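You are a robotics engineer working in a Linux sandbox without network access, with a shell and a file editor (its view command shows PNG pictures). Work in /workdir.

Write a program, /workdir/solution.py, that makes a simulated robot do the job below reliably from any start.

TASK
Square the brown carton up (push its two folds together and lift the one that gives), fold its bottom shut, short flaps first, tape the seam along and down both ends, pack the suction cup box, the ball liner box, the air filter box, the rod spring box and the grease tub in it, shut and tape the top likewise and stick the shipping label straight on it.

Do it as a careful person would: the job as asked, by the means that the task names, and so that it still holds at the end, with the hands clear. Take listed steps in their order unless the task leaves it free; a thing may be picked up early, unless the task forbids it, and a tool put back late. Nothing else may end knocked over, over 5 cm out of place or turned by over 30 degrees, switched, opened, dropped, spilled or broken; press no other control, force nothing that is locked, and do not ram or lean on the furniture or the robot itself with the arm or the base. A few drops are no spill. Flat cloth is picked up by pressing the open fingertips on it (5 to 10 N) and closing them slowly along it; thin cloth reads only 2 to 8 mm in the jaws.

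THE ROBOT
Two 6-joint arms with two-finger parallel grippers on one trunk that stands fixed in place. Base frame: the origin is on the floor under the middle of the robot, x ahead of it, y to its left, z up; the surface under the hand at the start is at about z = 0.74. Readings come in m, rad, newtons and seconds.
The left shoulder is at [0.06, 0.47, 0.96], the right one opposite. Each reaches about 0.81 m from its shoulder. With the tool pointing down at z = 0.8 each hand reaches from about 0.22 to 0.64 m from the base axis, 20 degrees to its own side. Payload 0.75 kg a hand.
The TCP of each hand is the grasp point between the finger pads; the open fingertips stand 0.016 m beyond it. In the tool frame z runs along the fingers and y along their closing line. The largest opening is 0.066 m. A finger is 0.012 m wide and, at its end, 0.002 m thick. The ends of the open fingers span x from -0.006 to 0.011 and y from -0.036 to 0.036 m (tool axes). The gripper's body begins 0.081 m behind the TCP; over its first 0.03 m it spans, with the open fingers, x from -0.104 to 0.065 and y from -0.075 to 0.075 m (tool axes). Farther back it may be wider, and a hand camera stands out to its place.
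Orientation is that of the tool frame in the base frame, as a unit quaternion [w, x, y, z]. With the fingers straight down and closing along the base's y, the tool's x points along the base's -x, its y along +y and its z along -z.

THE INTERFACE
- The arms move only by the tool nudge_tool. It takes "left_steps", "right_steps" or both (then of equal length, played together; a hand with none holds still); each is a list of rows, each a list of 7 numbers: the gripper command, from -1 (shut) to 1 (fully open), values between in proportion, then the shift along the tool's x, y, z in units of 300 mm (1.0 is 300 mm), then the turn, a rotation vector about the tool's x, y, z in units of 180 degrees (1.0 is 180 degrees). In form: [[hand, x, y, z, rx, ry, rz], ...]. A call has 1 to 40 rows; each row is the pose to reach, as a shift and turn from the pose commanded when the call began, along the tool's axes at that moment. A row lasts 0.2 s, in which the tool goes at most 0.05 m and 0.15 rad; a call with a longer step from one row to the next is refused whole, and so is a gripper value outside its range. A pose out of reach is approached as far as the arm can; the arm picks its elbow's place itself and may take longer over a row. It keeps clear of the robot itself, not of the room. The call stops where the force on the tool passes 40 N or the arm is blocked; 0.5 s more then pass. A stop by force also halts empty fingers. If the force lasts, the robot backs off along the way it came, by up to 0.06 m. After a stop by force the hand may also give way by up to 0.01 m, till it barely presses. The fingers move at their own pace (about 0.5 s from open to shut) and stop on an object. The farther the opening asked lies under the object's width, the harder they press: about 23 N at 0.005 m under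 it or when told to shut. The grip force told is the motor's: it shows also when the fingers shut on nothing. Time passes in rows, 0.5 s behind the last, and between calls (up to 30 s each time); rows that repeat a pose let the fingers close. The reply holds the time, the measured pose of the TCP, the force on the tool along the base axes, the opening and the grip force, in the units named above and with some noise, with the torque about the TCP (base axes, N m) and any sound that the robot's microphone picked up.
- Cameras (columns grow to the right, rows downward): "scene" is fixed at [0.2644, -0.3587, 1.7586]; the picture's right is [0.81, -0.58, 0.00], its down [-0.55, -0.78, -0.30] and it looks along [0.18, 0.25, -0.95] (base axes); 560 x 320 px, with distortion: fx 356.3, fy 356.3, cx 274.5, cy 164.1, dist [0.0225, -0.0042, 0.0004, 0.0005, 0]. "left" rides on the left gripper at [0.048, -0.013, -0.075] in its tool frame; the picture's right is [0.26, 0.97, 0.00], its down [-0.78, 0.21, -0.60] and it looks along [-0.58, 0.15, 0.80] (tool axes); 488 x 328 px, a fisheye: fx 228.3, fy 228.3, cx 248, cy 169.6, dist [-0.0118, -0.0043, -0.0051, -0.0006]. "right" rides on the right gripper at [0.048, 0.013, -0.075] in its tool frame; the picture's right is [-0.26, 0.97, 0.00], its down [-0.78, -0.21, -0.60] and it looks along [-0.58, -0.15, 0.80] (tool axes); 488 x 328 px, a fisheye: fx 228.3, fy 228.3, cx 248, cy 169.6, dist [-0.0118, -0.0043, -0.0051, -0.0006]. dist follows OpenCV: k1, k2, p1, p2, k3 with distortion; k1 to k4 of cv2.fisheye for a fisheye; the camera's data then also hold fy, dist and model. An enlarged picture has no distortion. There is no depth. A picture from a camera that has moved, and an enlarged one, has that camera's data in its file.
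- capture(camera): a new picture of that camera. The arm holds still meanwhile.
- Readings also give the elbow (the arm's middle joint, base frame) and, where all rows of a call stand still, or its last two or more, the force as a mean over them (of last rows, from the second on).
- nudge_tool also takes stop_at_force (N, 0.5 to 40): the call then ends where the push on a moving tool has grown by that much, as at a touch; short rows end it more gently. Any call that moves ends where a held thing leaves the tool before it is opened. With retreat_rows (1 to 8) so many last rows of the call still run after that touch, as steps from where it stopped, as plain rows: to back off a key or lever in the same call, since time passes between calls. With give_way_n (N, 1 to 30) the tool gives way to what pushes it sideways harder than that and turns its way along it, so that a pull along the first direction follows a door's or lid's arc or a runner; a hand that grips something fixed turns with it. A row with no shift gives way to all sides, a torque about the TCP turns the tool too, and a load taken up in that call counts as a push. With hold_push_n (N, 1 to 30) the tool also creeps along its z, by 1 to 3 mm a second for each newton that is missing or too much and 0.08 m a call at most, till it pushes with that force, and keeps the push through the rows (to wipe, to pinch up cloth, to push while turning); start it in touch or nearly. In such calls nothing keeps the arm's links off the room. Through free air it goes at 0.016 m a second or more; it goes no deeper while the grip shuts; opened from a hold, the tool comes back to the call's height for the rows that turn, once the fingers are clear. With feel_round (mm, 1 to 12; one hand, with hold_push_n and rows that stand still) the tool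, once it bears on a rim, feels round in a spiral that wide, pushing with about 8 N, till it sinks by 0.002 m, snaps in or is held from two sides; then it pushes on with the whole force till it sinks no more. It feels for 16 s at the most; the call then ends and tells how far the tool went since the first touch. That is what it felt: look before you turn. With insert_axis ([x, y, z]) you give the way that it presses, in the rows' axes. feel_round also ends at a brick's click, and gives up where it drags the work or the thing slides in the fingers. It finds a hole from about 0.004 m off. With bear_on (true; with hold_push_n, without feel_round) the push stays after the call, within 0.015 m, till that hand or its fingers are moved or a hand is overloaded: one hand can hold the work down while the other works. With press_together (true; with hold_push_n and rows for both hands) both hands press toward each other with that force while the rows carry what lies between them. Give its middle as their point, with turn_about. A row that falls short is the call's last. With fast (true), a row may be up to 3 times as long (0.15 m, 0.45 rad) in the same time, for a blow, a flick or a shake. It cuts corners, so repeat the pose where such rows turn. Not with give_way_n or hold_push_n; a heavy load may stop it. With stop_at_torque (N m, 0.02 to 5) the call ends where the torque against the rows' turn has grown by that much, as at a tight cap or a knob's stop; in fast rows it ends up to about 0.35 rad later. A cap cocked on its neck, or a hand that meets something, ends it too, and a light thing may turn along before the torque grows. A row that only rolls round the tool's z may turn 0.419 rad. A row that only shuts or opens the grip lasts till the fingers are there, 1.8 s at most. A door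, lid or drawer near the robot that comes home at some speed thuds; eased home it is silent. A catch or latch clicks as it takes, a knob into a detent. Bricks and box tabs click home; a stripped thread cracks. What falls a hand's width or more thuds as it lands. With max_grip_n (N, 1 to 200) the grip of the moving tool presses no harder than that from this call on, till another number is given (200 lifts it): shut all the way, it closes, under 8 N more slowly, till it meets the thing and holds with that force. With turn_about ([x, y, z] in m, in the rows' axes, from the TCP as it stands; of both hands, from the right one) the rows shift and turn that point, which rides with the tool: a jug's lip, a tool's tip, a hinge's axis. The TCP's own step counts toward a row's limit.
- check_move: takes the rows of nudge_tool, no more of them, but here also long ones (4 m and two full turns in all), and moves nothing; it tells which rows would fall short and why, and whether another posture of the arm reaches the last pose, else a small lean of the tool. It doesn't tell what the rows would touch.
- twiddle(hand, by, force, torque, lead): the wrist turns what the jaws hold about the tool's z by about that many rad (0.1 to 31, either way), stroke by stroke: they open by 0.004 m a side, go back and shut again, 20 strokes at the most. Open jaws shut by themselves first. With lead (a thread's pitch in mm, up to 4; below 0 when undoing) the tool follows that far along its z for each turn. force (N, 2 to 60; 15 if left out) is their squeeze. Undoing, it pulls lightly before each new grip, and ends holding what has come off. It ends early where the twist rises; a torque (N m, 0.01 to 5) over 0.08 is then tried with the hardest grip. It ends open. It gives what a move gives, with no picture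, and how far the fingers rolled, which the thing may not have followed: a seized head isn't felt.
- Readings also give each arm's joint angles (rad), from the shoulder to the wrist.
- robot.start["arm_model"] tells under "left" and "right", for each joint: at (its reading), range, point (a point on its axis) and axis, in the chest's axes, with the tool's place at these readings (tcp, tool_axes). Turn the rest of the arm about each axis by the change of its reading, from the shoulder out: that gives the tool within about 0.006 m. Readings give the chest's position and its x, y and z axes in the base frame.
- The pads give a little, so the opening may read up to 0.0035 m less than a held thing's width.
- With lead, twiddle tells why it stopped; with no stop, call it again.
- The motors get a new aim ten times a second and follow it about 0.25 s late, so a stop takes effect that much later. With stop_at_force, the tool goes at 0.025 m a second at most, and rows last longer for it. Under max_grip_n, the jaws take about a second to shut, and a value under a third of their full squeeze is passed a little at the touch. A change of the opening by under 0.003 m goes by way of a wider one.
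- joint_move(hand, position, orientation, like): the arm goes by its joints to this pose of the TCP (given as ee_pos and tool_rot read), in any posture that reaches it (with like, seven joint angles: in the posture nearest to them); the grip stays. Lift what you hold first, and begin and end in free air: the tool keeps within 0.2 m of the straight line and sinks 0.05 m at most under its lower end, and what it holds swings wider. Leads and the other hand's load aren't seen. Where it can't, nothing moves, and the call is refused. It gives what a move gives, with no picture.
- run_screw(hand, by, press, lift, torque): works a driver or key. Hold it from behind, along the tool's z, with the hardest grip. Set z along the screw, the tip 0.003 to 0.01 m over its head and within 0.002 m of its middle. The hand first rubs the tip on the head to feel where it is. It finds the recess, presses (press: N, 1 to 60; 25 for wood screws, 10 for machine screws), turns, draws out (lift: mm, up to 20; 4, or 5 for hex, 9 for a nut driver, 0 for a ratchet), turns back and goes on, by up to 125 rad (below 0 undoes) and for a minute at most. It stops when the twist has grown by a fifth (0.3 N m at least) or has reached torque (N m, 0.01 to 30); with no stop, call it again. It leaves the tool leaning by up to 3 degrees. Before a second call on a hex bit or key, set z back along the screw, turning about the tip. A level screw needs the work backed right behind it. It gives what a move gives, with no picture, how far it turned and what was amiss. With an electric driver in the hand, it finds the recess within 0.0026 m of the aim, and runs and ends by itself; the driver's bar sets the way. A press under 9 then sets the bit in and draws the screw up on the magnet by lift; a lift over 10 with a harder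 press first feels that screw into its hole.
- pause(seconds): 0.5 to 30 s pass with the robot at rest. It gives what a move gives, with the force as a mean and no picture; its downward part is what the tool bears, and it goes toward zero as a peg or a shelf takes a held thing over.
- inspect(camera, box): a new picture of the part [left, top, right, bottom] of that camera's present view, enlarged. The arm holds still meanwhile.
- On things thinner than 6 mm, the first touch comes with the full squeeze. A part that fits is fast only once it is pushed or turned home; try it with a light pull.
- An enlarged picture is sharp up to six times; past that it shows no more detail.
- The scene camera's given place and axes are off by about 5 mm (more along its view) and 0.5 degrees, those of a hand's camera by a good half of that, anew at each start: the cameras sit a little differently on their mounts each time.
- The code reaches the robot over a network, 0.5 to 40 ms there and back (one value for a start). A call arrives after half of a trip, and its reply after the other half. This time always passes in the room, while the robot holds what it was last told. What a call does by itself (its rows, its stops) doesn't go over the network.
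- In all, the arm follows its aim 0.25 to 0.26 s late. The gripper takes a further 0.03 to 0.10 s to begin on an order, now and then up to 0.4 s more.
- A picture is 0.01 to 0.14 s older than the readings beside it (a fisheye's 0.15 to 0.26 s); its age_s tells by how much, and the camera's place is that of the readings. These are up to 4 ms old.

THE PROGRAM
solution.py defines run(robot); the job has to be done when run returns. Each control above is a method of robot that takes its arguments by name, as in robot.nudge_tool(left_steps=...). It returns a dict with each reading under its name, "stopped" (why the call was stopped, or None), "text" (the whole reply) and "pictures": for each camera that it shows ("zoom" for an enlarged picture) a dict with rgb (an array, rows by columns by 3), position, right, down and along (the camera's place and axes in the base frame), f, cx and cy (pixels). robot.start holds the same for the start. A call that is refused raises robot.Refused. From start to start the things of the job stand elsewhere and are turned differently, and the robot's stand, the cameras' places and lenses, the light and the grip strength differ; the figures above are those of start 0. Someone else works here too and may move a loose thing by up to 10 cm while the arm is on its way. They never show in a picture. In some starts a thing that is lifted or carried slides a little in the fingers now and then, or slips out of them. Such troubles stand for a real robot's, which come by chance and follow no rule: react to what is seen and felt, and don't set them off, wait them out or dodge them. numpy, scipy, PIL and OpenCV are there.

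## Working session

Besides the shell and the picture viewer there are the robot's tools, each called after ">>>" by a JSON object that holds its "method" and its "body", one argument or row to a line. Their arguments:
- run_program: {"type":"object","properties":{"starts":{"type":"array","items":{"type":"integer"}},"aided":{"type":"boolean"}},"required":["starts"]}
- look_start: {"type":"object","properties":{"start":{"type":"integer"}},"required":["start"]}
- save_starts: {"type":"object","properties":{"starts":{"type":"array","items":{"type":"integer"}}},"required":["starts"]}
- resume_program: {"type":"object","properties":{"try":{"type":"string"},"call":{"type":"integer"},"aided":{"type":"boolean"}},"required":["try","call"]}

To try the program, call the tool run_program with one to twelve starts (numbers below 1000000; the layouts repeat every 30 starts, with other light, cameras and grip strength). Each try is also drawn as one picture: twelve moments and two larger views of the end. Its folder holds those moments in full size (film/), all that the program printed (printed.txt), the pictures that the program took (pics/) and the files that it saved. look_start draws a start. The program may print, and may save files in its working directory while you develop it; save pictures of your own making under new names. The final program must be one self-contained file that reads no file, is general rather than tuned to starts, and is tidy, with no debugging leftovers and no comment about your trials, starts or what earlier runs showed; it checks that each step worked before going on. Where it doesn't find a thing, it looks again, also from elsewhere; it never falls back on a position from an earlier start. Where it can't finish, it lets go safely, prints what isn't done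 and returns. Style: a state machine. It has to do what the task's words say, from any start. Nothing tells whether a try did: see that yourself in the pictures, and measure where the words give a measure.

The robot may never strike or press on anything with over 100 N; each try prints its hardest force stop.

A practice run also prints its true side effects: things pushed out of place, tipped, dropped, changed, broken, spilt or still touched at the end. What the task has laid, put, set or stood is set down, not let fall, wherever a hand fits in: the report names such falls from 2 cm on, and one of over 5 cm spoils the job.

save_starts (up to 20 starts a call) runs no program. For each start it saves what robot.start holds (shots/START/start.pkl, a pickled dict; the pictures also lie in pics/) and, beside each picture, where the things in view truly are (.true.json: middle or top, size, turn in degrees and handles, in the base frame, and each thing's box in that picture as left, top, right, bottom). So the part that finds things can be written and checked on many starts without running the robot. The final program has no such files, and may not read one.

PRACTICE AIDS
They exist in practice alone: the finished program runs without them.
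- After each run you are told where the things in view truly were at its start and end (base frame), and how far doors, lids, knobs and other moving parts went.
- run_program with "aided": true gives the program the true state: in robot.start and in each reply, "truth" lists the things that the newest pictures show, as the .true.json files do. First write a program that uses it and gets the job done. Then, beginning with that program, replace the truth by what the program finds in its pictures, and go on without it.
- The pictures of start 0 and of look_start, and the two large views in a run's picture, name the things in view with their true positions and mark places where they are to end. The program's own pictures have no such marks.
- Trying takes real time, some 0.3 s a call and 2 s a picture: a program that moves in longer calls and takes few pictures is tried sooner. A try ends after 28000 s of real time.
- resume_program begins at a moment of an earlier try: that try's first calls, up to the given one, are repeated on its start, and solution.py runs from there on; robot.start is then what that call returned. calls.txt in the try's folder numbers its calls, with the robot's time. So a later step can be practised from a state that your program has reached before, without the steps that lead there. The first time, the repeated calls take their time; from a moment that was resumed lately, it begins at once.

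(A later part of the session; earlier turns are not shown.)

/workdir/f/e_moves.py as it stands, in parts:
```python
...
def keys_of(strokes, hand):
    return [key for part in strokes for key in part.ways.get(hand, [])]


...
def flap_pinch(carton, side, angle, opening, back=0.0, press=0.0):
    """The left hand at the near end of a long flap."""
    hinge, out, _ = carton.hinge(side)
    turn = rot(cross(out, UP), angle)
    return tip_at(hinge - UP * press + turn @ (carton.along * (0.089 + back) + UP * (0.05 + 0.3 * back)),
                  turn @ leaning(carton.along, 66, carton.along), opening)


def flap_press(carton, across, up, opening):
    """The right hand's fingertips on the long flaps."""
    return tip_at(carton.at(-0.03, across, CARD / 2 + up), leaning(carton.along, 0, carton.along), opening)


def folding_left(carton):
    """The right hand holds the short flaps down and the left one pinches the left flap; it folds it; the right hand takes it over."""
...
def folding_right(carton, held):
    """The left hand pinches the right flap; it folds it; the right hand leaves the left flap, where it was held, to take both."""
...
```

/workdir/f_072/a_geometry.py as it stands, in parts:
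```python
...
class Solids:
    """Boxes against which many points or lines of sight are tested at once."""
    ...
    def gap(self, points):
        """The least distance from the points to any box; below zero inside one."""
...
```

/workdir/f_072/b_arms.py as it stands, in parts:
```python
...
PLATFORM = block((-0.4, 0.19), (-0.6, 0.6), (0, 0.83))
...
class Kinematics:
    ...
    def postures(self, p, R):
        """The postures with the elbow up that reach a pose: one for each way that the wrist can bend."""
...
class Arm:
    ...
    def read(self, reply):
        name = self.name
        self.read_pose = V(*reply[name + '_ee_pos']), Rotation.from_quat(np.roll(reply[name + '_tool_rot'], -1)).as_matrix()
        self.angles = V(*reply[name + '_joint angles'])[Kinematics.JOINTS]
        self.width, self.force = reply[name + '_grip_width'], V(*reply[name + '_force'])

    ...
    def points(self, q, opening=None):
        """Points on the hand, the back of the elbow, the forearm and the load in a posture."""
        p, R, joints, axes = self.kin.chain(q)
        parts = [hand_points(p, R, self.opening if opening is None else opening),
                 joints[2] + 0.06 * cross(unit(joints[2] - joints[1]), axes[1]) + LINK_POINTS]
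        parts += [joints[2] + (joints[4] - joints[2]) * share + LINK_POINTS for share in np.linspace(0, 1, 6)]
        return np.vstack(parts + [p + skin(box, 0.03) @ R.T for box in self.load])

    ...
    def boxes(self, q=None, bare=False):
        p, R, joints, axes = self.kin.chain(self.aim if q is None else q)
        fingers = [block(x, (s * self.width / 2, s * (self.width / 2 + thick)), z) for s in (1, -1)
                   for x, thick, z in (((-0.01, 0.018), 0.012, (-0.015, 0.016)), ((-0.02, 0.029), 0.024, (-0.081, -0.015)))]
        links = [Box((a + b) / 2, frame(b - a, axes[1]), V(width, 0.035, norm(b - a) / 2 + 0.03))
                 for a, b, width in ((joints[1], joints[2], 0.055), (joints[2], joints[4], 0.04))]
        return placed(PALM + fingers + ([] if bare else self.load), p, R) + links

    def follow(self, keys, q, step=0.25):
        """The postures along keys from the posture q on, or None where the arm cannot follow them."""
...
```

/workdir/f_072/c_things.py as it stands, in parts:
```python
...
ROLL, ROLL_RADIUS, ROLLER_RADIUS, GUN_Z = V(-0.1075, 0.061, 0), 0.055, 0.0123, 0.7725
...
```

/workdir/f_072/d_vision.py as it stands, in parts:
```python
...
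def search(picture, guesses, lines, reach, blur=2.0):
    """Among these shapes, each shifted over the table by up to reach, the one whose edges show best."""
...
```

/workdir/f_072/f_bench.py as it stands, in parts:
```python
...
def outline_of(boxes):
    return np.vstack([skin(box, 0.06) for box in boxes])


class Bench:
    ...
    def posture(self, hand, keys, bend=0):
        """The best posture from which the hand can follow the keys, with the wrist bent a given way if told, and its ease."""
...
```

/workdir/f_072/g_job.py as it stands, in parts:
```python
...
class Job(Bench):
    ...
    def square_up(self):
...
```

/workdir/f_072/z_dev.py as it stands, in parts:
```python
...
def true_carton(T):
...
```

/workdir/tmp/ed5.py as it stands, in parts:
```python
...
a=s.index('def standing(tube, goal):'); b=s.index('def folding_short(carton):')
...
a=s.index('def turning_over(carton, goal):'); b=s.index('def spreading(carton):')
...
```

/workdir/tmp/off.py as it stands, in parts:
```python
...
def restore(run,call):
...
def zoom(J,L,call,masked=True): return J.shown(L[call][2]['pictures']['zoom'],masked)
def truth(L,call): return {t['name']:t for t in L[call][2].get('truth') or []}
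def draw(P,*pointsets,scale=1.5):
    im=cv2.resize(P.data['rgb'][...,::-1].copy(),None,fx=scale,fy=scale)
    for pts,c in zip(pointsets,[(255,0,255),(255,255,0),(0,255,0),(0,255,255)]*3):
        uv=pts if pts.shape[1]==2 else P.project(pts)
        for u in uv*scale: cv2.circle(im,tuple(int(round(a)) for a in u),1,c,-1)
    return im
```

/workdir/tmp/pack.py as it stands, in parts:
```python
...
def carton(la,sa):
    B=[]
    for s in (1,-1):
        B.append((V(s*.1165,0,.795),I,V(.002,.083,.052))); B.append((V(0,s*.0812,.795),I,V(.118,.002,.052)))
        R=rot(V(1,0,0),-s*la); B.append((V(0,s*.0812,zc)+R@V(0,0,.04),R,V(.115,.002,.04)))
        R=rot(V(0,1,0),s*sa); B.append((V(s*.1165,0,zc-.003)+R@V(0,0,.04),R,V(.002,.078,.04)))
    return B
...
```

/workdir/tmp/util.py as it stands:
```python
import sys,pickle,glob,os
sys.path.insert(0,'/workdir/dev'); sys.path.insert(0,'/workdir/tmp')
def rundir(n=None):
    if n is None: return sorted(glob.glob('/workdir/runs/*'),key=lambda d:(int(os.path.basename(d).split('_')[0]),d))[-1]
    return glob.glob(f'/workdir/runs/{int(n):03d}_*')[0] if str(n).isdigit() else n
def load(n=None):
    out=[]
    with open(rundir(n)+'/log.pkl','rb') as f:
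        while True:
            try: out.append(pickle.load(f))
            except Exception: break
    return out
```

```bash
cd /workdir; sed -n 250,424p f/d_vision.py
```

```text
def gun_match(picture, p, R, looks):
    return sum(picture.match(tint, p + shape @ R.T)[0] for tint, shape in looks)


def roll_lines(p, R, eye):
    """Points on the rims and sides of the tape roll that show from the eye, and the way that each line runs."""
    eye, points, runs = (eye - p) @ R - ROLL, [], []
    ring = np.array([heading(angle) for angle in range(0, 360, 4)])
    for side in (1, -1):
        shown = ring[(ring @ eye > ROLL_RADIUS) | (side * eye[2] > 0.024)]
        tangent = heading(bearing(eye) + side * math.degrees(math.acos(ROLL_RADIUS / norm(eye * FLAT))))
        points += [ROLL_RADIUS * shown + UP * side * 0.024, ROLL_RADIUS * tangent + np.linspace(-0.022, 0.022, 12)[:, None] * UP]
        runs += [np.cross(UP, shown), np.tile(UP, (12, 1))]
    return p + (ROLL + np.vstack(points)) @ R.T, np.vstack(runs) @ R.T


def fit_gun(picture):
    """The pose of the tape gun as it lies on the table, or None."""
    def pose(x):
        return V(x[0], x[1], GUN_Z) - rotz(x[2]) @ ROLL, rotz(x[2])

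    def score(x):
        return gun_match(picture, *pose(x), GUN_LOOKS)

    found = []
    for middle, area in picture.blobs('red', GUN_Z + 0.026):
        if 0.0025 < area < 0.006:
            yaw = max(range(-90, 90, 3), key=lambda angle: score((*middle, angle)))
            found.append(climb(score, (*middle, yaw), V(0.001, 0.001, 0.5)))
    best = max(found, key=score, default=None)
    return pose(best) if found and score(best) > 1.3 else None


def gun_shift(picture, p, R):
    """How far the lying gun is off a pose, by its red parts."""
    def score(shift):
        return gun_match(picture, p + V(*shift, 0), R, GUN_LOOKS[::2])

    return V(*climb(score, max(grid(0.048, 0.008), key=score), V(0.001, 0.001)), 0)


def box_lines(boxes, eye, hiders=None):
    """Points on the long edges of thin boxes that show from the eye, and the way that each edge runs."""
    points, runs = [], []
    for box in boxes:
        for axis, other in ((0, 2), (2, 0)):
            line = np.linspace(-1, 1, int(box.half[axis] / 0.004) + 3)[1:-1, None] * box.half[axis] * box.axes[:, axis]
            for s, t in itertools.product((1, -1), repeat=2):
                points.append(box.centre + line + s * box.half[1] * box.axes[:, 1] + t * box.half[other] * box.axes[:, other])
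                runs.append(np.broadcast_to(box.axes[:, axis], line.shape))
    points, runs = np.vstack(points), np.vstack(runs)
    shown = ~Solids(hiders or boxes).hide(points, eye, -0.0004)
    return points[shown], runs[shown]


def flat_lines(tube):
    """The outline of the flat carton and the slots between its flaps."""
    length, half = 2 * FLAT_HALF[0], FLAT_HALF[1]
    lines = [((0, -0.05), (0, 0.05)), ((length, -0.05), (length, 0.05))]
    for s in (1, -1):
        lines += [((x, s * 0.055), (x, s * (half - 0.006))) for x in (0.003, 0.158, 0.164, length - 0.003)]
        lines += [((0.005, s * (half - 0.002)), (0.155, s * (half - 0.002))), ((0.168, s * half), (length - 0.005, s * half))]
    axes = rotz(tube.yaw)[:, :2]
    parts = [np.linspace(a, b, int(math.dist(a, b) / 0.006)) @ axes.T for a, b in lines]
    return (tube.fold + UP * 0.0085 + np.vstack(parts),
            np.vstack([np.broadcast_to(unit(part[-1] - part[0]), part.shape) for part in parts]))


def search(picture, guesses, lines, reach, blur=2.0):
    """Among these shapes, each shifted over the table by up to reach, the one whose edges show best."""
    shifts, found = grid(reach, 0.002 * blur if reach > 0.1 else 0.003), []
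    for guess in guesses:
        scores = (picture.support(*lines(guess), blur, shifts) - 0.1).sum(1)
        dx, dy = shifts[scores.argmax()]
        found.append((scores.max(), guess._replace(x=guess.x + dx, y=guess.y + dy)))
    return [shape for _, shape in sorted(found, reverse=True)]


def refine(picture, shape, lines, steps, scales=(2, 1, 0.4)):
    """The nearest fit of a shape's edges, its score, and the mean support of the edges that are in view."""
    def score(x):
        return (picture.support(*lines(type(shape)(*x)), 0.9) - 0.1).sum()

    shape = type(shape)(*climb(score, shape, steps, scales).tolist())
    points, runs = lines(shape)
    seen = sample(picture.free, picture.project(points)).sum()
    return score(shape), picture.support(points, runs, 0.9).sum() / max(seen, 0.4 * len(points)), shape


def fit_flat(picture, middle, reach, yaws):
    """The flat carton, sought round a place, or None."""
    guesses = [Tube(*(middle - heading(yaw) * FLAT_HALF[0])[:2], yaw, 2) for yaw in yaws]
    found = search(picture, guesses, flat_lines, reach, 3.0 if reach > 0.1 else 2.0)[:3]
    _, quality, tube = max(refine(picture, guess, flat_lines, V(0.001, 0.001, 0.3, 0), (4, 2, 1, 0.4)) for guess in found)
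    return tube if quality > 0.42 else None


def fit_tube(picture, guess):
    """The opened carton as it lies, or None."""
    def lines(tube):
        return box_lines(tube.boxes(), picture.eye)

    found = search(picture, [guess._replace(yaw=guess.yaw + turn) for turn in range(-16, 17, 2)], lines, 0.06)[:4]
    _, quality, tube = max(refine(picture, tube, lines, V(0.001, 0.001, 0.4, 0)) for tube in found)
    return tube if quality > 0.25 else None


def fit_carton(picture, guess, flaps, reach, turn, least):
    """The standing carton near a guess, or None; flaps gives the range of angles for each flap that is to be measured."""
    def lines(carton):
        return box_lines(carton.boxes(), picture.eye)

    def with_flaps(carton):
        for side, (low, high) in flaps.items():
            def score(option, side=side):
                points, runs = box_lines([option.flap(side)], picture.eye, option.boxes())
                return (picture.support(points, runs, 0.9) - 0.15).sum() if len(points) else 0

            carton = max((carton._replace(**{side: angle}) for angle in np.arange(low, high + 1, 2.0)), key=score)
        return carton

    guesses = [guess._replace(yaw=guess.yaw + angle) for angle in np.arange(-turn, turn + 1, 1.5)]
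    steps = V(0.001, 0.001, 0.4, 0.7, *[1.5 * (side in flaps) for side in SIDES], 0)
    fits = [refine(picture, with_flaps(carton), lines, steps) for carton in search(picture, guesses, lines, reach)[:2]]
    carton = search(picture, [max(fits)[2]], lines, 0.012)[0]
    _, quality, carton = max(fits + [refine(picture, with_flaps(carton), lines, steps)])
    return with_flaps(carton) if quality > least else None


def finger_shape(p, R, width, side):
    """The last 25 mm of a finger; the last four points are where it is cut off."""
    sections = [(x, side * (width / 2 + y), z) for xs, ys, z in (((-0.0013, 0.0057), (0, 0.002), 0.0163),
                                                                ((-0.0098, 0.0147), (0.002, 0.011), -0.009)) for x in xs for y in ys]
    return p + np.array(sections) @ R.T


def find_fingers(picture, p, R, width, reach):
    """Where the two fingertips show in a picture: (place in the tool frame, pixel) for each that is plainly seen."""
    outlines = [picture.outline(finger_shape(p, R, width, side), loose=4) for side in (1, -1)]
    scale = norm(outlines[0][1][0])

    def best(parts, shifts):
        scores = sum(picture.contrast('dark', points + shifts[:, None], normals)[0].mean(1) for points, normals in parts)
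        return shifts[scores.argmax()], scores.max()

    common, _ = best(outlines, grid(reach, 0.001) * scale)
    found = []
    for side, outline in zip((1, -1), outlines):
        shift, _ = best([outline], common + grid(0.005, 0.0005) * scale)
        shift, score = best([outline], shift + grid(0.0005, 0.000125) * scale)
        tip = V(0.002, side * width / 2, 0.012)
        if score > 0.35:
            found.append((tip, picture.project(p + R @ tip) + shift))
    return found


def solve_errors(arms, sights, touches):
    """The scene camera's turn and shift and both arms' joint offsets, from fingertips seen and the table touched."""
    def pose(x, hand, angles):
        return arms[hand].kin.pose(angles + x[6:].reshape(2, 6)[HANDS.index(hand)])

    def misfit(x):
        out = [x / np.r_[[0.007] * 3, 0.005, 0.005, 0.009, np.tile([0.012, 0.012, 0.012, 0.035, 0.035, 0.035], 2)] * 0.7]
        for hand, angles, picture, fingers in sights:
            p, R = pose(x, hand, angles)
            picture.place(rmat(x[:3]), x[3:6])
            out += [(picture.project(p + R @ tip) - uv) * norm(p - picture.eye) / picture.focal[0] / 0.0008 for tip, uv in fingers]
        for hand, angles in touches:
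            p, R = pose(x, hand, angles)
            out.append([(hand_points(p, R, 0)[:, 2].min() + 0.0005 - TABLE) / 0.0006])
        return np.concatenate(out)

    result = least_squares(misfit, np.zeros(18), loss='soft_l1', x_scale=0.01, max_nfev=40)
    return result.x, float(np.median(np.abs(misfit(result.x)[18:]))) * 0.0008
```

```bash
cd /workdir; cat > tmp/j1.py <<'E'
import sys; sys.path.insert(0,'/workdir/tmp')
from off import *
ims=[]
for call in (234,258,279):
    J,L=restore('072_start7',call-1)
    P=zoom(J,L,call)
    c,yaw,_=true_carton(truth(L,call))
    T=J.carton._replace(x=c[0],y=c[1],yaw=yaw,left=90,right=90)
    im=draw(P,outline_of(T.boxes()),scale=1.0)
    im[cv2.resize(P.free,im.shape[1::-1])<0.5]//=2
    ims.append(im)
cv2.imwrite('/workdir/tmp/a.png',np.hstack(ims))
E
python3 tmp/j1.py
```

```text
(no output)
```

View /workdir/tmp/a.png

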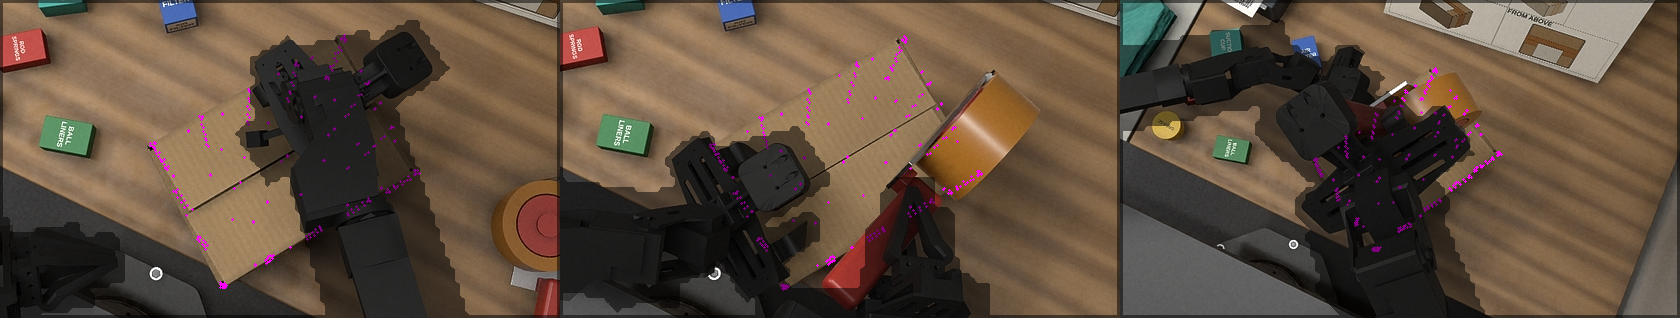

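```bash
cd /workdir; grep -v "^  " runs/072_start8/out.txt | tail -12 | cut -c1-250; n=$(grep -n "^== .* fold_left" runs/072_start8/out.txt | sed -n 2p | cut -d: -f1); tail -n +$n runs/072_start8/out.txt | cut -c1-220 | head -42
```

```text
== 577 fold_left t=924 cpu=68
fold_left: left hand out of reach, approached as far as the arm can: row 6 (row 6: the arm would meet the robot's body; short by 0.007 m and 0.0 rad)
letting go: left hand out of reach, approached as far as the arm can: row 1 (row 1: the arm would meet the robot's body; short by 0.015 m and 0.017 rad)
== 611 fold_left t=983 cpu=70
fold_left: left hand out of reach, approached as far as the arm can: row 6 (row 6: the arm would meet the robot's body; short by 0.009 m and 0.0 rad)
letting go: left hand out of reach, approached as far as the arm can: row 1 (row 1: the arm would meet the robot's body; short by 0.014 m and 0.017 rad)
== 642 fold_left t=1034 cpu=73
fold_left: left hand out of reach, approached as far as the arm can: row 6 (row 6: the arm would meet the robot's body; short by 0.011 m and 0.0 rad)
letting go: left hand out of reach, approached as far as the arm can: row 1 (row 1: the arm would meet the robot's body; short by 0.014 m and 0.017 rad)
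Not done: the job stopped at "fold_left" on the carton's top.
== 665 end t=1075 cpu=74
TRUE (array([ 0.415, -0.147,  0.748]), 139.0, 'bt-16 rt82 bw92 rw88')
== 577 fold_left t=924 cpu=68
  578 SEE carton (419 -156) yaw 128 skew 2 flaps [ 68.  68. -16. -16.] ERR (10 0) 0.5 true lt67 ft-16 bt-5 lw88 rt69 lb90 bw92 fb90 q 0.56 cpu 0.6
  580 s R (333 -230 961) lag(1 -0 -0) F(1 0 2) w0 
  581 m R (348 -217 889) lag(1 0 -1) F(-0 1 2) w50 
  582 m R (348 -218 887) lag(0 -1 -3) F(-1 0 2) w3 >> C(412 -155 748)128 bt-15
  583 m R (372 -220 889) lag(-1 -2 -3) F(-4 -4 -1) w3 >> C(418 -143 749)142 CUP(474 -189 768)-38/1 FILT(403 -179 767)51/3 GREA(445 -123 763)-0/1 LINE(393 -83 763)-128/1 SPRI(351 -128 763)-130/1
  584 m R (372 -220 889) lag(-0 -1 -3) F(-3 -2 -2) w40 
  585 m R (359 -235 964) lag(-1 1 -2) F(0 -0 -2) w40 
  587 s L (331 359 1036) lag(1 -1 2) F(4 -2 2) w0 
  588 s R (330 -459 1064) lag(-0 1 -0) F(0 1 -3) w40 
  589 SEE carton (427 -143) yaw 143 skew 2 flaps [ 68.  68. -16. -16.] ERR (9 0) 0.5 true bt-16 rt69 bw92 rw88 q 0.62 cpu 0.9
  590 s R (414 -118 959) lag(-1 -1 0) F(-5 -3 0) w40 
  592 s L (355 40 936) lag(0 0 0) F(1 -0 2) w0 
  593 m L (368 28 910) lag(-2 1 -0) F(-2 4 2) w52 | R (416 -116 872) lag(0 1 3) F(1 0 3) w66 
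  594 m L (410 -11 896) lag(-1 -0 2) F(-3 4 2) w52 | R (412 -113 823) lag(-3 4 4) F(-0 -1 5) w66 >> lt94 rt97
  595 m L (411 -11 896) lag(-0 -0 2) F(-4 5 2) w3 
  596 m L (377 -56 878) lag(-2 -3 5) F(0 2 3) w3 >> ft49
  597 m L (378 -57 880) lag(-0 -2 9) F(-1 5 4) w3 | R (417 -121 843) lag(-11 6 -7) F(-2 2 -6) w65 >> C(424 -142 751)143 CUP(480 -187 771)-37/1 FILT(409 -178 768)52/4 GREA(451 -121 766)-0/1 LINE(398 -83 765)-127/1 SPRI(35
  598 m R (458 -151 925) lag(-3 0 0) F(-0 -0 -3) w66 >> C(428 -137 748)145 CUP(487 -181 767)-35/0 FILT(415 -174 765)54/3 GREA(455 -116 763)-0/0 LINE(399 -78 762)-125/0 SPRI(359 -124 761)-127/0 ft52 rt86
  599 m L (374 -61 856) lag(1 -1 4) F(-0 6 2) w3 | R (470 -141 940) lag(2 -3 2) F(-7 -6 -2) w0 >> C(426 -136 748)145 ft75 rt88
  600 m R (471 -139 876) lag(3 -0 3) F(1 -0 3) w0 
  601 m R (471 -139 857) lag(3 -0 6) F(1 1 8) w0 >> ft78
  602 m L (373 -61 855) lag(-0 -1 -1) F(1 -7 -5) w12 
  STOP left hand out of reach, approached as far as the arm can: row 6 (row 6: the arm would meet the robot's body; s
  603 m L (327 -42 858) lag(0 0 -0) F(0 -7 -5) w12 
fold_left: left hand out of reach, approached as far as the arm can: row 6 (row 6: the arm would meet the robot's body; short by 0.007 m and 0.0 rad)
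  604 m L (327 -41 859) lag(0 1 1) F(1 -6 -4) w24 
  STOP left hand out of reach, approached as far as the arm can: row 1 (row 1: the arm would meet the robot's body; s
  605 m L (327 -41 859) lag(-0 -0 -0) F(1 -4 -4) w24 
letting go: left hand out of reach, approached as far as the arm can: row 1 (row 1: the arm would meet the robot's body; short by 0.015 m and 0.017 rad)
  606 s L (328 -49 938) lag(-0 -0 -3) F(1 -4 -3) w24 
  608 s L (331 360 1035) lag(1 -0 1) F(4 -2 3) w24 
  609 m R (470 -139 855) lag(2 -1 4) F(-0 -2 4) w12 >> C(424 -138 748)143 CUP(482 -184 767)-37/0 FILT(409 -174 765)52/3 ft80
  610 m R (468 -141 949) lag(0 -2 -2) F(1 0 -4) w12 >> C(419 -145 748)140 CUP(474 -194 767)-40/0 FILT(402 -180 765)49/3 GREA(448 -126 763)-0/0 LINE(396 -83 762)-130/0 SPRI(352 -125 761)-132/0 ft31 rt82
  611 s R (331 -459 1066) lag(1 1 2) F(2 1 2) w12 
== 611 fold_left t=983 cpu=70
  612 SEE carton (426 -147) yaw 140 skew 2 flaps [ 68.  68.  35. -16.] ERR (7 -2) -0.4 true bt-16 bw92 rt82 rw88 q 0.45 cpu 0.6
  613 s R (355 -236 960) lag(1 -0 -1) F(1 -1 2) w12 
  614 m R (369 -221 891) lag(1 -1 0) F(0 -0 2) w50 
  615 m R (368 -221 888) lag(0 -0 -2) F(1 -2 3) w3 
  616 m R (371 -219 889) lag(-1 -1 -3) F(-5 -3 -2) w3 >> C(417 -141 748)143 CUP(475 -186 767)-37/0 GREA(446 -121 763)-0/0 LINE(392 -80 762)-127/0
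  617 m R (372 -219 889) lag(-0 -0 -3) F(-3 -1 -0) w40 
```

```bash
cd /workdir; grep -v "^  " runs/072_start6/out.txt | tail -12 | cut -c1-250; grep "SHIFT\|SEE grease\|HAND grease\|^pack\|SEE goods" runs/072_start6/out.txt | cut -c1-220; echo; grep -v "^  " runs/072_start5/out.txt | tail -9 | cut -c1-250;  grep "SHIFT\|SEE air\|SEE goods" runs/072_start5/out.txt | cut -c1-220
```

```text
== 395 pack t=641 cpu=42
== 431 pack t=695 cpu=44
== 450 pack t=721 cpu=45
== 489 pack t=778 cpu=47
pack: the grease tub is still out of reach
== 567 pack t=900 cpu=53
pack: the right hand cannot reach [0.4   0.097 0.776]
== 596 pack t=942 cpu=55
pack: the right hand cannot reach [0.4   0.097 0.776]
Not done: the job stopped at "pack" on the carton's top.
== 606 end t=954 cpu=56
TRUE (array([ 0.404, -0.156,  0.748]), 126.0, 'bt-68 rt0 bw92 rw88')
  4 SEE goods teal(557 206)E(11 -14) green(315 167)E(12 -15) blue(430 57)E(12 -14) red(528 58)E(12 -14) yellow(437 162)E(11 -15)
  84 SEE goods teal(548 222)E(2 2) green(305 183)E(2 1) blue(421 72)E(3 1) red(519 74)E(3 2) yellow(428 178)E(2 1)
  115 SEE goods teal(547 222)E(1 2) green(304 183)E(1 1) blue(420 72)E(2 1) red(518 74)E(2 2) yellow(427 178)E(1 1)
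  SHIFT air filter box right Grasp(turn=180, lean=15, roll=12) (658 -408 760)
  135 SEE goods teal(548 222)E(2 2) green(305 183)E(2 1) red(519 74)E(3 2) yellow(429 178)E(3 1) blue(665 -409)E(6 3)
  SHIFT air filter box right Grasp(turn=180, lean=15, roll=0) (658 -408 760)
  153 SEE goods teal(548 222)E(2 2) green(305 183)E(2 1) red(519 74)E(3 2) yellow(429 178)E(3 1) blue(661 -405)E(5 3)
  162 SEE goods teal(548 222)E(2 2) green(306 183)E(3 1) red(519 74)E(3 2) yellow(429 178)E(3 1) blue(661 -405)E(5 3)
  SHIFT suction cup box left Grasp(turn=270, lean=-15, roll=0) (358 76 760)
  SHIFT ball liner box left Grasp(turn=180, lean=0, roll=0) (358 76 755)
  SHIFT rod spring box left Grasp(turn=180, lean=-42, roll=0) (358 54 754)
  490 SEE grease tub (427 179 759) yaw 0 ERR (1 2 0) -8 tilt 0 q 0.00 cpu 0.1
  SHIFT grease tub left Grasp(turn=330, lean=0, roll=0) (398 98 759)
  493 HAND grease tub (-2 -3)
  507 SEE grease tub (400 100 759) yaw 0 ERR (2 2 0) -37 tilt 0 q 0.00 cpu 0.1
  SHIFT grease tub left Grasp(turn=240, lean=0, roll=0) (398 98 759)
  510 HAND grease tub (-4 1)
  526 SEE grease tub (398 99 759) yaw 0 ERR (1 1 0) 23 tilt 0 q 0.00 cpu 0.1
  SHIFT grease tub left Grasp(turn=240, lean=0, roll=0) (398 98 759)
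  529 HAND grease tub (-4 1)
  545 SEE grease tub (398 99 759) yaw 0 ERR (1 1 0) -9 tilt 0 q 0.00 cpu 0.0
  SHIFT grease tub left Grasp(turn=240, lean=0, roll=0) (398 98 759)
  548 HAND grease tub (-4 1)
pack: the grease tub is still out of reach
  568 SEE grease tub (398 98 759) yaw 0 ERR (1 0 0) -39 tilt 0 q 0.00 cpu 0.1
  SHIFT grease tub left Grasp(turn=240, lean=0, roll=0) (398 98 759)
  571 HAND grease tub (-4 1)
  587 SEE grease tub (399 98 759) yaw 0 ERR (1 1 0) 21 tilt 0 q 0.00 cpu 0.1
  592 HAND grease tub (2 -1)
pack: the right hand cannot reach [0.4   0.097 0.776]
  597 SEE grease tub (399 98 759) yaw 0 ERR (1 1 0) 21 tilt 0 q 0.00 cpu 0.1
  602 HAND grease tub (2 -1)
pack: the right hand cannot reach [0.4   0.097 0.776]

== 423 pack t=689 cpu=50
pack: the air filter box is not to be seen
== 432 pack t=699 cpu=50
pack: the air filter box is not to be seen
== 439 pack t=705 cpu=50
pack: the air filter box is not to be seen
Not done: the job stopped at "pack" on the carton's top.
== 446 end t=712 cpu=51
TRUE (array([ 0.411, -0.155,  0.748]), 126.0, 'bt-69 rt-0 bw92 rw88')
  4 SEE goods teal(359 54)E(5 7) green(293 168)E(4 8) blue(511 61)E(6 7) red(499 183)E(5 8) yellow(569 -63)E(7 8)
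  85 SEE goods teal(350 46)E(-4 -1) green(284 159)E(-5 -1) blue(501 53)E(-4 -1) red(488 174)E(-6 -1) yellow(559 -71)E(-3 -0)
  118 SEE goods teal(349 46)E(-5 -1) green(284 159)E(-5 -1) blue(500 53)E(-5 -1) red(488 174)E(-6 -1) yellow(558 -71)E(-4 -0)
  SHIFT suction cup box left Grasp(turn=270, lean=0, roll=0) (378 112 760)
  138 SEE goods green(284 159)E(-5 -1) blue(500 53)E(-5 -1) red(488 174)E(-6 -1) yellow(558 -71)E(-4 -0) teal(377 108)E(-5 -1)
  SHIFT grease tub right Grasp(turn=30, lean=-30, roll=0) (618 -262 759)
  154 SEE goods green(284 160)E(-5 -0) blue(500 53)E(-5 -1) red(488 174)E(-6 -1) teal(377 109)E(-5 -0) yellow(623 -259)E(-4 0)
  SHIFT suction cup box left Grasp(turn=180, lean=0, roll=0) (358 68 760)
  SHIFT ball liner box left Grasp(turn=180, lean=0, roll=0) (338 68 755)
```

```bash
cd /workdir; cat > tmp/j2.py <<'E'
import re,glob,math
for d in sorted(glob.glob('/workdir/runs/07[012]_start*')):
    t=open(d+'/out.txt').read()
    for m in re.finditer(r'== \d+ square_up.*?\n(.*?)\n(?===|square_up:)',t,re.S):
        out=[]
        for l in m.group(1).split('\n'):
            k=re.search(r'm L \((\S+) (\S+) (\S+)\) lag\((\S+) (\S+) (\S+)\) F\((\S+) (\S+) \S+\).*\| R \((\S+) (\S+) (\S+)\) lag\((\S+) (\S+) \S+\) F\((\S+) (\S+) \S+\)',l)
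            if k:
                v=list(map(float,k.groups()))
                if 765<v[10]<890 and v[2]<760 or 875<v[10]<890:
                    w=re.search(r'lw(\d+)',l)
                    out.append(f"z{v[10]:.0f} s{math.dist(v[:3],v[8:11]):.0f} F{math.hypot(*v[6:8]):.0f}/{math.hypot(*v[13:15]):.0f} lag{v[3]:.0f},{v[4]:.0f} w{w and w.group(1)}")
        print(d[-12:],' | '.join(out))
E
python3 tmp/j2.py
```

```text
s/070_start0 z774 s398 F24/15 lag1,0 w13 | z800 s394 F23/13 lag1,1 w23
s/070_start1 z772 s398 F24/15 lag1,0 w13 | z798 s392 F22/12 lag1,0 w23
/070_start10 z770 s399 F20/16 lag0,1 wNone | z794 s399 F21/16 lag0,1 wNone | z769 s397 F24/18 lag0,1 w13 | z797 s391 F25/16 lag0,1 w23
/070_start12 z771 s397 F16/14 lag2,1 w13 | z797 s391 F16/11 lag2,1 w23
/070_start13 z771 s393 F17/14 lag0,-0 wNone | z796 s392 F16/14 lag0,-0 wNone | z770 s392 F21/18 lag1,-1 wNone | z798 s390 F20/18 lag1,-2 wNone | z770 s390 F22/21 lag1,-3 wNone | z797 s390 F22/21 lag2,-3 wNone
/070_start13 z772 s393 F20/13 lag2,1 wNone | z798 s393 F19/14 lag2,1 wNone | z770 s393 F20/18 lag2,-1 wNone | z797 s390 F18/17 lag2,-2 wNone | z770 s388 F18/21 lag3,-4 wNone | z797 s387 F18/20 lag3,-4 wNone | z883 s225 F6/4 lag-10,-6 wNone
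/070_start17 z770 s402 F23/16 lag5,8 wNone | z796 s401 F23/14 lag5,7 wNone | z771 s399 F27/17 lag5,6 w13 | z798 s393 F24/15 lag5,6 w24
s/070_start3 z770 s397 F20/13 lag1,1 w8 | z796 s391 F19/10 lag2,1 w22
s/070_start5 z773 s397 F18/14 lag3,1 w12 | z800 s392 F16/13 lag3,1 w23
s/070_start8 z770 s396 F17/15 lag2,1 wNone | z796 s396 F18/16 lag2,1 wNone | z770 s396 F24/17 lag2,1 wNone | z798 s389 F21/16 lag2,0 w23
s/070_start9 z770 s397 F20/17 lag1,-0 wNone | z796 s397 F20/17 lag1,-0 wNone | z769 s395 F22/18 lag1,-0 w12 | z796 s390 F21/14 lag1,-1 w23
/071_start11 z770 s400 F27/16 lag2,3 wNone | z805 s398 F25/18 lag2,3 wNone | z769 s398 F27/19 lag2,3 w12 | z808 s389 F25/13 lag3,1 w27
/071_start12 z771 s396 F16/14 lag0,-0 w13 | z808 s388 F19/11 lag0,-1 w28
/071_start14 z770 s399 F21/16 lag2,2 w13 | z806 s390 F18/12 lag3,2 w27
/071_start19 z770 s400 F23/16 lag2,2 wNone | z805 s399 F24/17 lag2,2 wNone | z769 s398 F24/18 lag2,2 w12 | z808 s389 F20/14 lag2,1 w27
s/071_start2 z771 s398 F22/18 lag3,2 wNone | z808 s389 F17/11 lag3,2 w27
/071_start23 z770 s402 F22/18 lag3,3 w13 | z808 s394 F19/13 lag3,2 w28
s/071_start3 z771 s398 F23/15 lag3,2 wNone | z807 s390 F18/11 lag3,1 w27
s/071_start4 z771 s397 F17/17 lag3,1 w12 | z808 s389 F16/12 lag3,1 w27
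s/071_start5 z773 s397 F18/16 lag3,1 w12 | z809 s388 F16/13 lag3,-0 w27
s/071_start6 z769 s399 F21/17 lag2,2 wNone | z805 s398 F20/16 lag2,2 wNone | z770 s397 F25/20 lag2,2 w13 | z806 s390 F23/14 lag2,2 w27
s/071_start8 z770 s394 F17/14 lag2,1 w5 | z808 s383 F15/11 lag2,-0 w27
s/072_start0 z771 s399 F19/16 lag1,1 wNone | z809 s389 F16/11 lag1,0 w27
s/072_start1 z772 s398 F18/17 lag2,-0 w14 | z809 s388 F16/13 lag2,-0 w28
/072_start11 z771 s398 F24/17 lag1,1 wNone | z807 s388 F18/12 lag1,-0 w27
/072_start15 z770 s399 F22/19 lag2,1 w11 | z807 s352 F6/1 lag-39,-25 w2 | z882 s226 F3/5 lag-12,-7 wNone
/072_start16 z771 s397 F20/16 lag2,1 w12 | z807 s388 F15/12 lag1,-0 w26
/072_start19 z770 s400 F22/16 lag3,3 wNone | z804 s399 F22/16 lag3,3 wNone | z769 s400 F23/17 lag3,3 wNone | z807 s388 F19/13 lag2,1 w27
/072_start20 z771 s397 F19/14 lag3,2 w12 | z808 s389 F18/11 lag3,2 w27
/072_start23 z770 s401 F23/18 lag3,2 wNone | z807 s400 F23/15 lag3,2 wNone | z770 s398 F24/18 lag3,1 w13 | z809 s390 F22/16 lag3,1 w28
s/072_start5 z770 s398 F24/17 lag1,1 wNone | z805 s397 F25/16 lag1,1 wNone | z768 s396 F22/18 lag1,0 w12 | z807 s389 F20/14 lag1,-0 w27
s/072_start6 z769 s398 F22/17 lag3,2 wNone | z804 s398 F22/17 lag4,2 wNone | z769 s397 F21/18 lag3,2 w12 | z806 s389 F21/14 lag4,2 w27
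s/072_start7 z770 s394 F18/15 lag1,-0 w12 | z807 s387 F15/10 lag1,-1 w26
s/072_start8 z771 s399 F19/14 lag4,2 w5 | z808 s388 F17/11 lag4,1 w27
```

```bash
cd /workdir; cat > tmp/j3.py <<'E'
import sys; sys.path.insert(0,'/workdir/tmp')
from off import *
J,L=restore('072_start8',589)
arm=J.arms.left; S=Solids([PLATFORM])
def gaps(c):
    out=[]
    st=sum(folding_left(c),[])
    st2=sum(folding_right(c,flap_press(c,0.028,0,0)[:2]),[])
    for strokes in (st,st2):
        keys=keys_of(strokes,'left'); q,e=J.posture('left',keys,-1)
        if q is None: out.append('unreach'); continue
        way=arm.follow(keys,q)
        out.append(' '.join(f'{1000*S.gap(arm.points(q,k[2])):.0f}' for q,k in zip(way,keys))+f' e{e:.2f}')
    return ' || '.join(out)
for x,y,yaw in ((.427,-.143,143),(.425,-.14,144),(.417,-.14,147),(.417,-.14,141),(.435,-.14,144),(.44,-.14,144),(.435,-.13,144),(.435,-.14,140)):
    c=J.carton._replace(x=x,y=y,yaw=yaw); print(x,y,yaw,gaps(c))
c=J.carton._replace(x=.427,y=-.143,yaw=143)
for k in (flap_pinch(c,'left',78,.012,.056),):
    q=min(arm.kin.postures(*k[:2]),key=lambda q:q[4]); P=arm.points(q,.012); g=[S.gap(p[None]) for p in P]; i=np.argmin(g); print(P[i],(P[i]-k[0])@k[1],i,len(P), k[1])
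E
python3 tmp/j3.py; sed -n 1,141p f/a_geometry.py | grep -n "def \|^class"
```

```text
0.427 -0.143 143 114 101 123 123 121 114 108 93 76 62 49 44 35 18 4 8 3 42 e0.19 || 57 42 42 38 45 51 57 56 54 51 37 14 13 10 65 e0.27
0.425 -0.14 144 111 97 118 118 116 110 104 90 73 59 48 43 34 16 4 8 -1 41 e0.19 || 57 41 41 37 44 50 55 54 51 48 36 11 11 8 63 e0.26
0.417 -0.14 147 102 87 104 104 102 96 89 82 63 47 40 39 34 16 1 5 -14 41 e0.16 || 57 39 39 35 41 47 49 45 40 36 31 8 8 1 56 e0.21
0.417 -0.14 141 113 99 120 120 118 111 104 89 71 56 48 43 34 16 4 7 -4 41 e0.22 || 57 39 39 35 42 48 53 51 48 45 37 13 12 8 64 e0.32
0.435 -0.14 144 116 103 127 127 125 119 112 97 81 68 51 46 37 20 4 8 6 44 e0.18 || 57 45 45 42 49 55 60 61 59 57 38 16 16 11 67 e0.26
0.44 -0.14 144 119 107 131 131 130 123 117 101 85 72 53 48 40 20 4 8 6 45 e0.18 || 57 47 47 44 51 57 63 64 63 61 40 20 20 11 70 e0.26
0.435 -0.13 144 116 103 127 127 125 119 112 97 81 68 51 46 37 20 4 8 6 44 e0.21 || 57 45 45 42 49 55 60 61 59 57 38 16 16 11 67 e0.30
0.435 -0.14 140 125 114 138 138 137 130 121 103 87 74 56 50 40 20 4 8 7 47 e0.22 || 57 46 46 42 50 56 62 65 64 63 46 31 30 14 75 e0.29
[ 0.193 -0.048  0.8  ] [-0.019 -0.075 -0.1  ] 0 564 [[ 0.213  0.125  0.969]
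 [ 0.958  0.166 -0.232]
 [-0.19   0.978 -0.085]]
16:class Trouble(Exception):
22:def V(*values):
31:def norm(v):
35:def unit(v):
39:def cosd(angle):
43:def sind(angle):
47:def cross(a, b):
51:def rmat(vector):
55:def rvec(R):
59:def rot(axis, angle):
63:def rotz(angle):
67:def heading(angle):
71:def bearing(v):
75:def wrap(angle, period=360):
79:def frame(z, x):
85:def leaning(toward, angle, x):
90:def raised(key, height):
98:def block(x, y, z, scale=1.0):
104:def placed(boxes, p, R):
108:def corners(box):
112:def skin(box, step):
120:class Solids:
123:    def __init__(self, boxes):
126:    def gap(self, points):
135:    def hide(self, points, eye, margin=0.0):
```

```bash
cd /workdir; cat tmp/h6.py; for d in runs/072_start*; do echo $d $(grep ROLL $d/out.txt); done; python3 tmp/h6.py 072_start0 072_start1 072_start11 072_start16 072_start19 072_start20 072_start23
```

```text
from off import *
import sys
ims=[]
for run in sys.argv[1:]:
    J,L=restore(run,10**6) if 0 else (None,load(f'/workdir/runs/{run}'))
    ks=[k for k in range(len(L)) if L[k][0]=='inspect']
    txt=open(f'/workdir/runs/{run}/out.txt').read().split('\n')
    marks=[(int(l.split()[1]),l.split()[2]) for l in txt if l.startswith('== ')]
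    want=[n for n,s in marks if s=='turn_over'][:1]+[n for n,s in marks if s=='press_label'][:1]
    for n in want:
        k=min(k for k in ks if k>n); im=L[k][2]['pictures']['zoom']['rgb'][...,::-1].copy(); cv2.putText(im,f'{run[4:]} {k}',(5,20),0,0.7,(255,255,255),2); ims.append(cv2.resize(im,(448,256)))
while len(ims)%4: ims.append(ims[0]*0)
cv2.imwrite('a.png',np.vstack([np.hstack(ims[i:i+4]) for i in range(0,len(ims),4)]))
runs/072_start0 ROLL rrrrrrrrrrrrrrrrrrs 18 ROLL rrrrrrrrrrrrrs 13
runs/072_start1 ROLL rrrrrrrrrrrrrrrrrrs 18 ROLL rrrrrrrrrrrrrrrrrs 17
runs/072_start11 ROLL rrrrrrrrrrrrrrs 14 ROLL rrrrrrrrrrrrrrrrs 16
runs/072_start15
runs/072_start16 ROLL rrrrrrrrrrrrrrrrs 16 ROLL rrrrrrrrrrrrrrrrrrsrs 18
runs/072_start19 ROLL rrrrrrrrrrrrrrrrrrs 18 ROLL rrrrrrrrrrrrrrrrrsrs 17
runs/072_start20 ROLL rrrrrrrrrrrrrrrrs 16 ROLL rrrrrrrrrrrrrrrrrs 17
runs/072_start23 ROLL rrrrrrrrrrrrrrrrrs 17 ROLL rrrrrrrrrrrrrrrrrrs 18
runs/072_start5 ROLL rrrrrrrrrrrrrrrrrs 17
runs/072_start6 ROLL rrrrrrrrrrrrrrrs 15
runs/072_start7 ROLL rrrrrrrrrrrrs 12
runs/072_start8 ROLL rrrrrrrrrrrrrrrs 15
```

View /workdir/tmp/a.png

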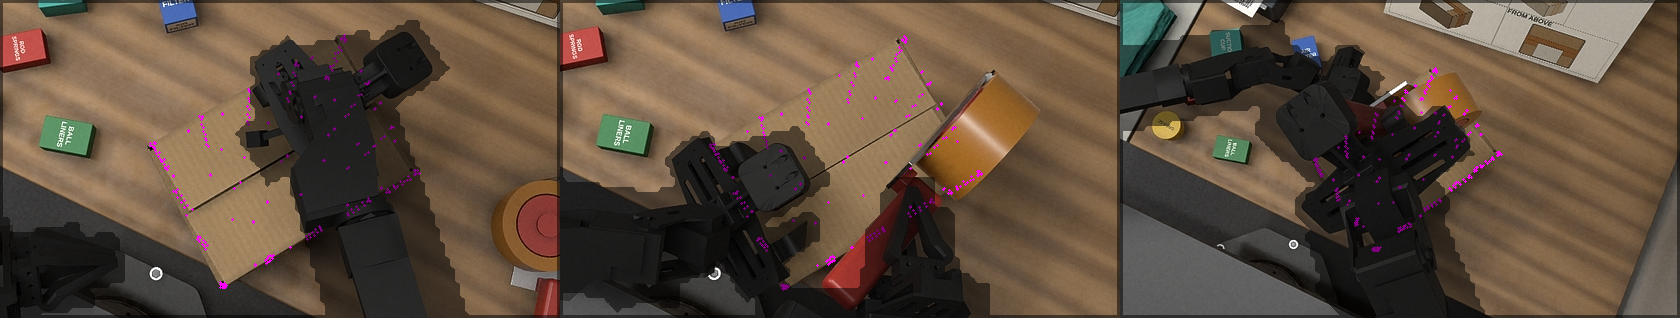

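```bash
cd /workdir; rm -f a.png; sed -i "s/turn_over/bring_round/; s#'a.png'#'/workdir/tmp/a.png'#" tmp/h6.py; python3 tmp/h6.py 072_start0 072_start1 072_start11 072_start16 072_start19 072_start20; cat > tmp/j4.py <<'E'
import re,glob,sys
for d in sorted(glob.glob(f'/workdir/runs/{sys.argv[1]}_start*')):
    t=open(d+'/out.txt').read()
    for m in re.finditer(r'(SEE carton[^\n]*)\n  WAY ([^\n]*)\n((?:(?!SEE carton|==).)*?)ROLL (\w*)',t,re.S):
        ls=[l for l in m.group(3).split('\n') if ' m R' in l]
        e=re.search(r'ERR (\(.*?\) \S+)',m.group(1))
        def f(l):
            F=re.search(r'F\((\S+) (\S+) (\S+)\)',l); lag=re.search(r'lag\((\S+) (\S+) (\S+)\)',l)
            return ''.join(w[0] for w in re.findall('rip|snap',l)) or '.'
        print(d[-7:],e and e.group(1),m.group(2),'|'.join(map(f,ls[-12:])))
E
python3 tmp/j4.py 072
```

```text
_start0 (-4 -2) -0.4 (0, 55) .|.|r|rrr|.|rrr|rrrrrrrr|.|r|rr|s|.
_start0 (-5 -3) -0.1 (0, 55) .|.|r|r|.|r|rrrrrr|.|r|rr|s|.
_start1 (0 -5) -0.5 (0, 55) .|.|r|rrr|.|rrr|rrrrrrrr|.|r|rr|s|.
_start1 (-0 -5) -0.5 (0, 55) .|.|r|rrr|.|rrr|rrrrrrr|.|.|rrr|s|.
start11 (4 1) -0.1 (0, 55) .|.|.|.|r|rr|rrrrrrrr|.|r|rr|s|.
start11 (1 1) -0.4 (0, 55) .|.|r|rr|r|rrr|rrrrrrrr|.|.|r|s|.
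start16 (9 4) 0.5 (0, 55) .|.|.|rr|r|rrr|rrrrrrr|.|r|rr|s|.
start16 (8 3) 1.0 (0, 55) .|.|r|rr|r|rrr|rrrrrrrr|.|r|rrsr|s|.
start19 (3 -1) 0.2 (0, 55) .|.|r|rrr|.|rrr|rrrrrrrr|.|r|rr|s|.
start19 (3 -0) 0.6 (0, 55) .|.|r|rr|r|rrr|rrrrrrr|.|r|rrsr|s|.
start20 (3 -2) -0.9 (0, 55) .|.|.|rrrr|.|r|rrrrrrr|.|r|rr|s|.
start20 (1 -2) -0.9 (0, 55) .|.|r|rrr|.|rrr|rrrrrrrr|.|r|r|s|.
start23 (-3 1) 0.8 (0, 55) .|.|r|rrr|.|rr|rrrrrrrr|.|r|rr|s|.
start23 (-5 1) 0.4 (0, 55) .|.|r|rrr|.|rrr|rrrrrrrr|.|r|rr|s|.
_start5 (-2 -3) 0.3 (0, 55) .|.|.|rrr|r|r|rrrrrrrr|.|r|rr|s|.
_start6 (6 2) -1.4 (0, 55) .|.|.|rr|r|r|rrrrrrrr|.|r|rr|s|.
_start7 (25 -17) 0.2 (0, 55) .|.|.|.|.|r|rrrrrrrr|.|r|rr|s|.
_start8 (7 -0) 0.1 (0, 55) .|.|.|rr|r|rrr|rrrrrr|.|r|rr|s|.
```

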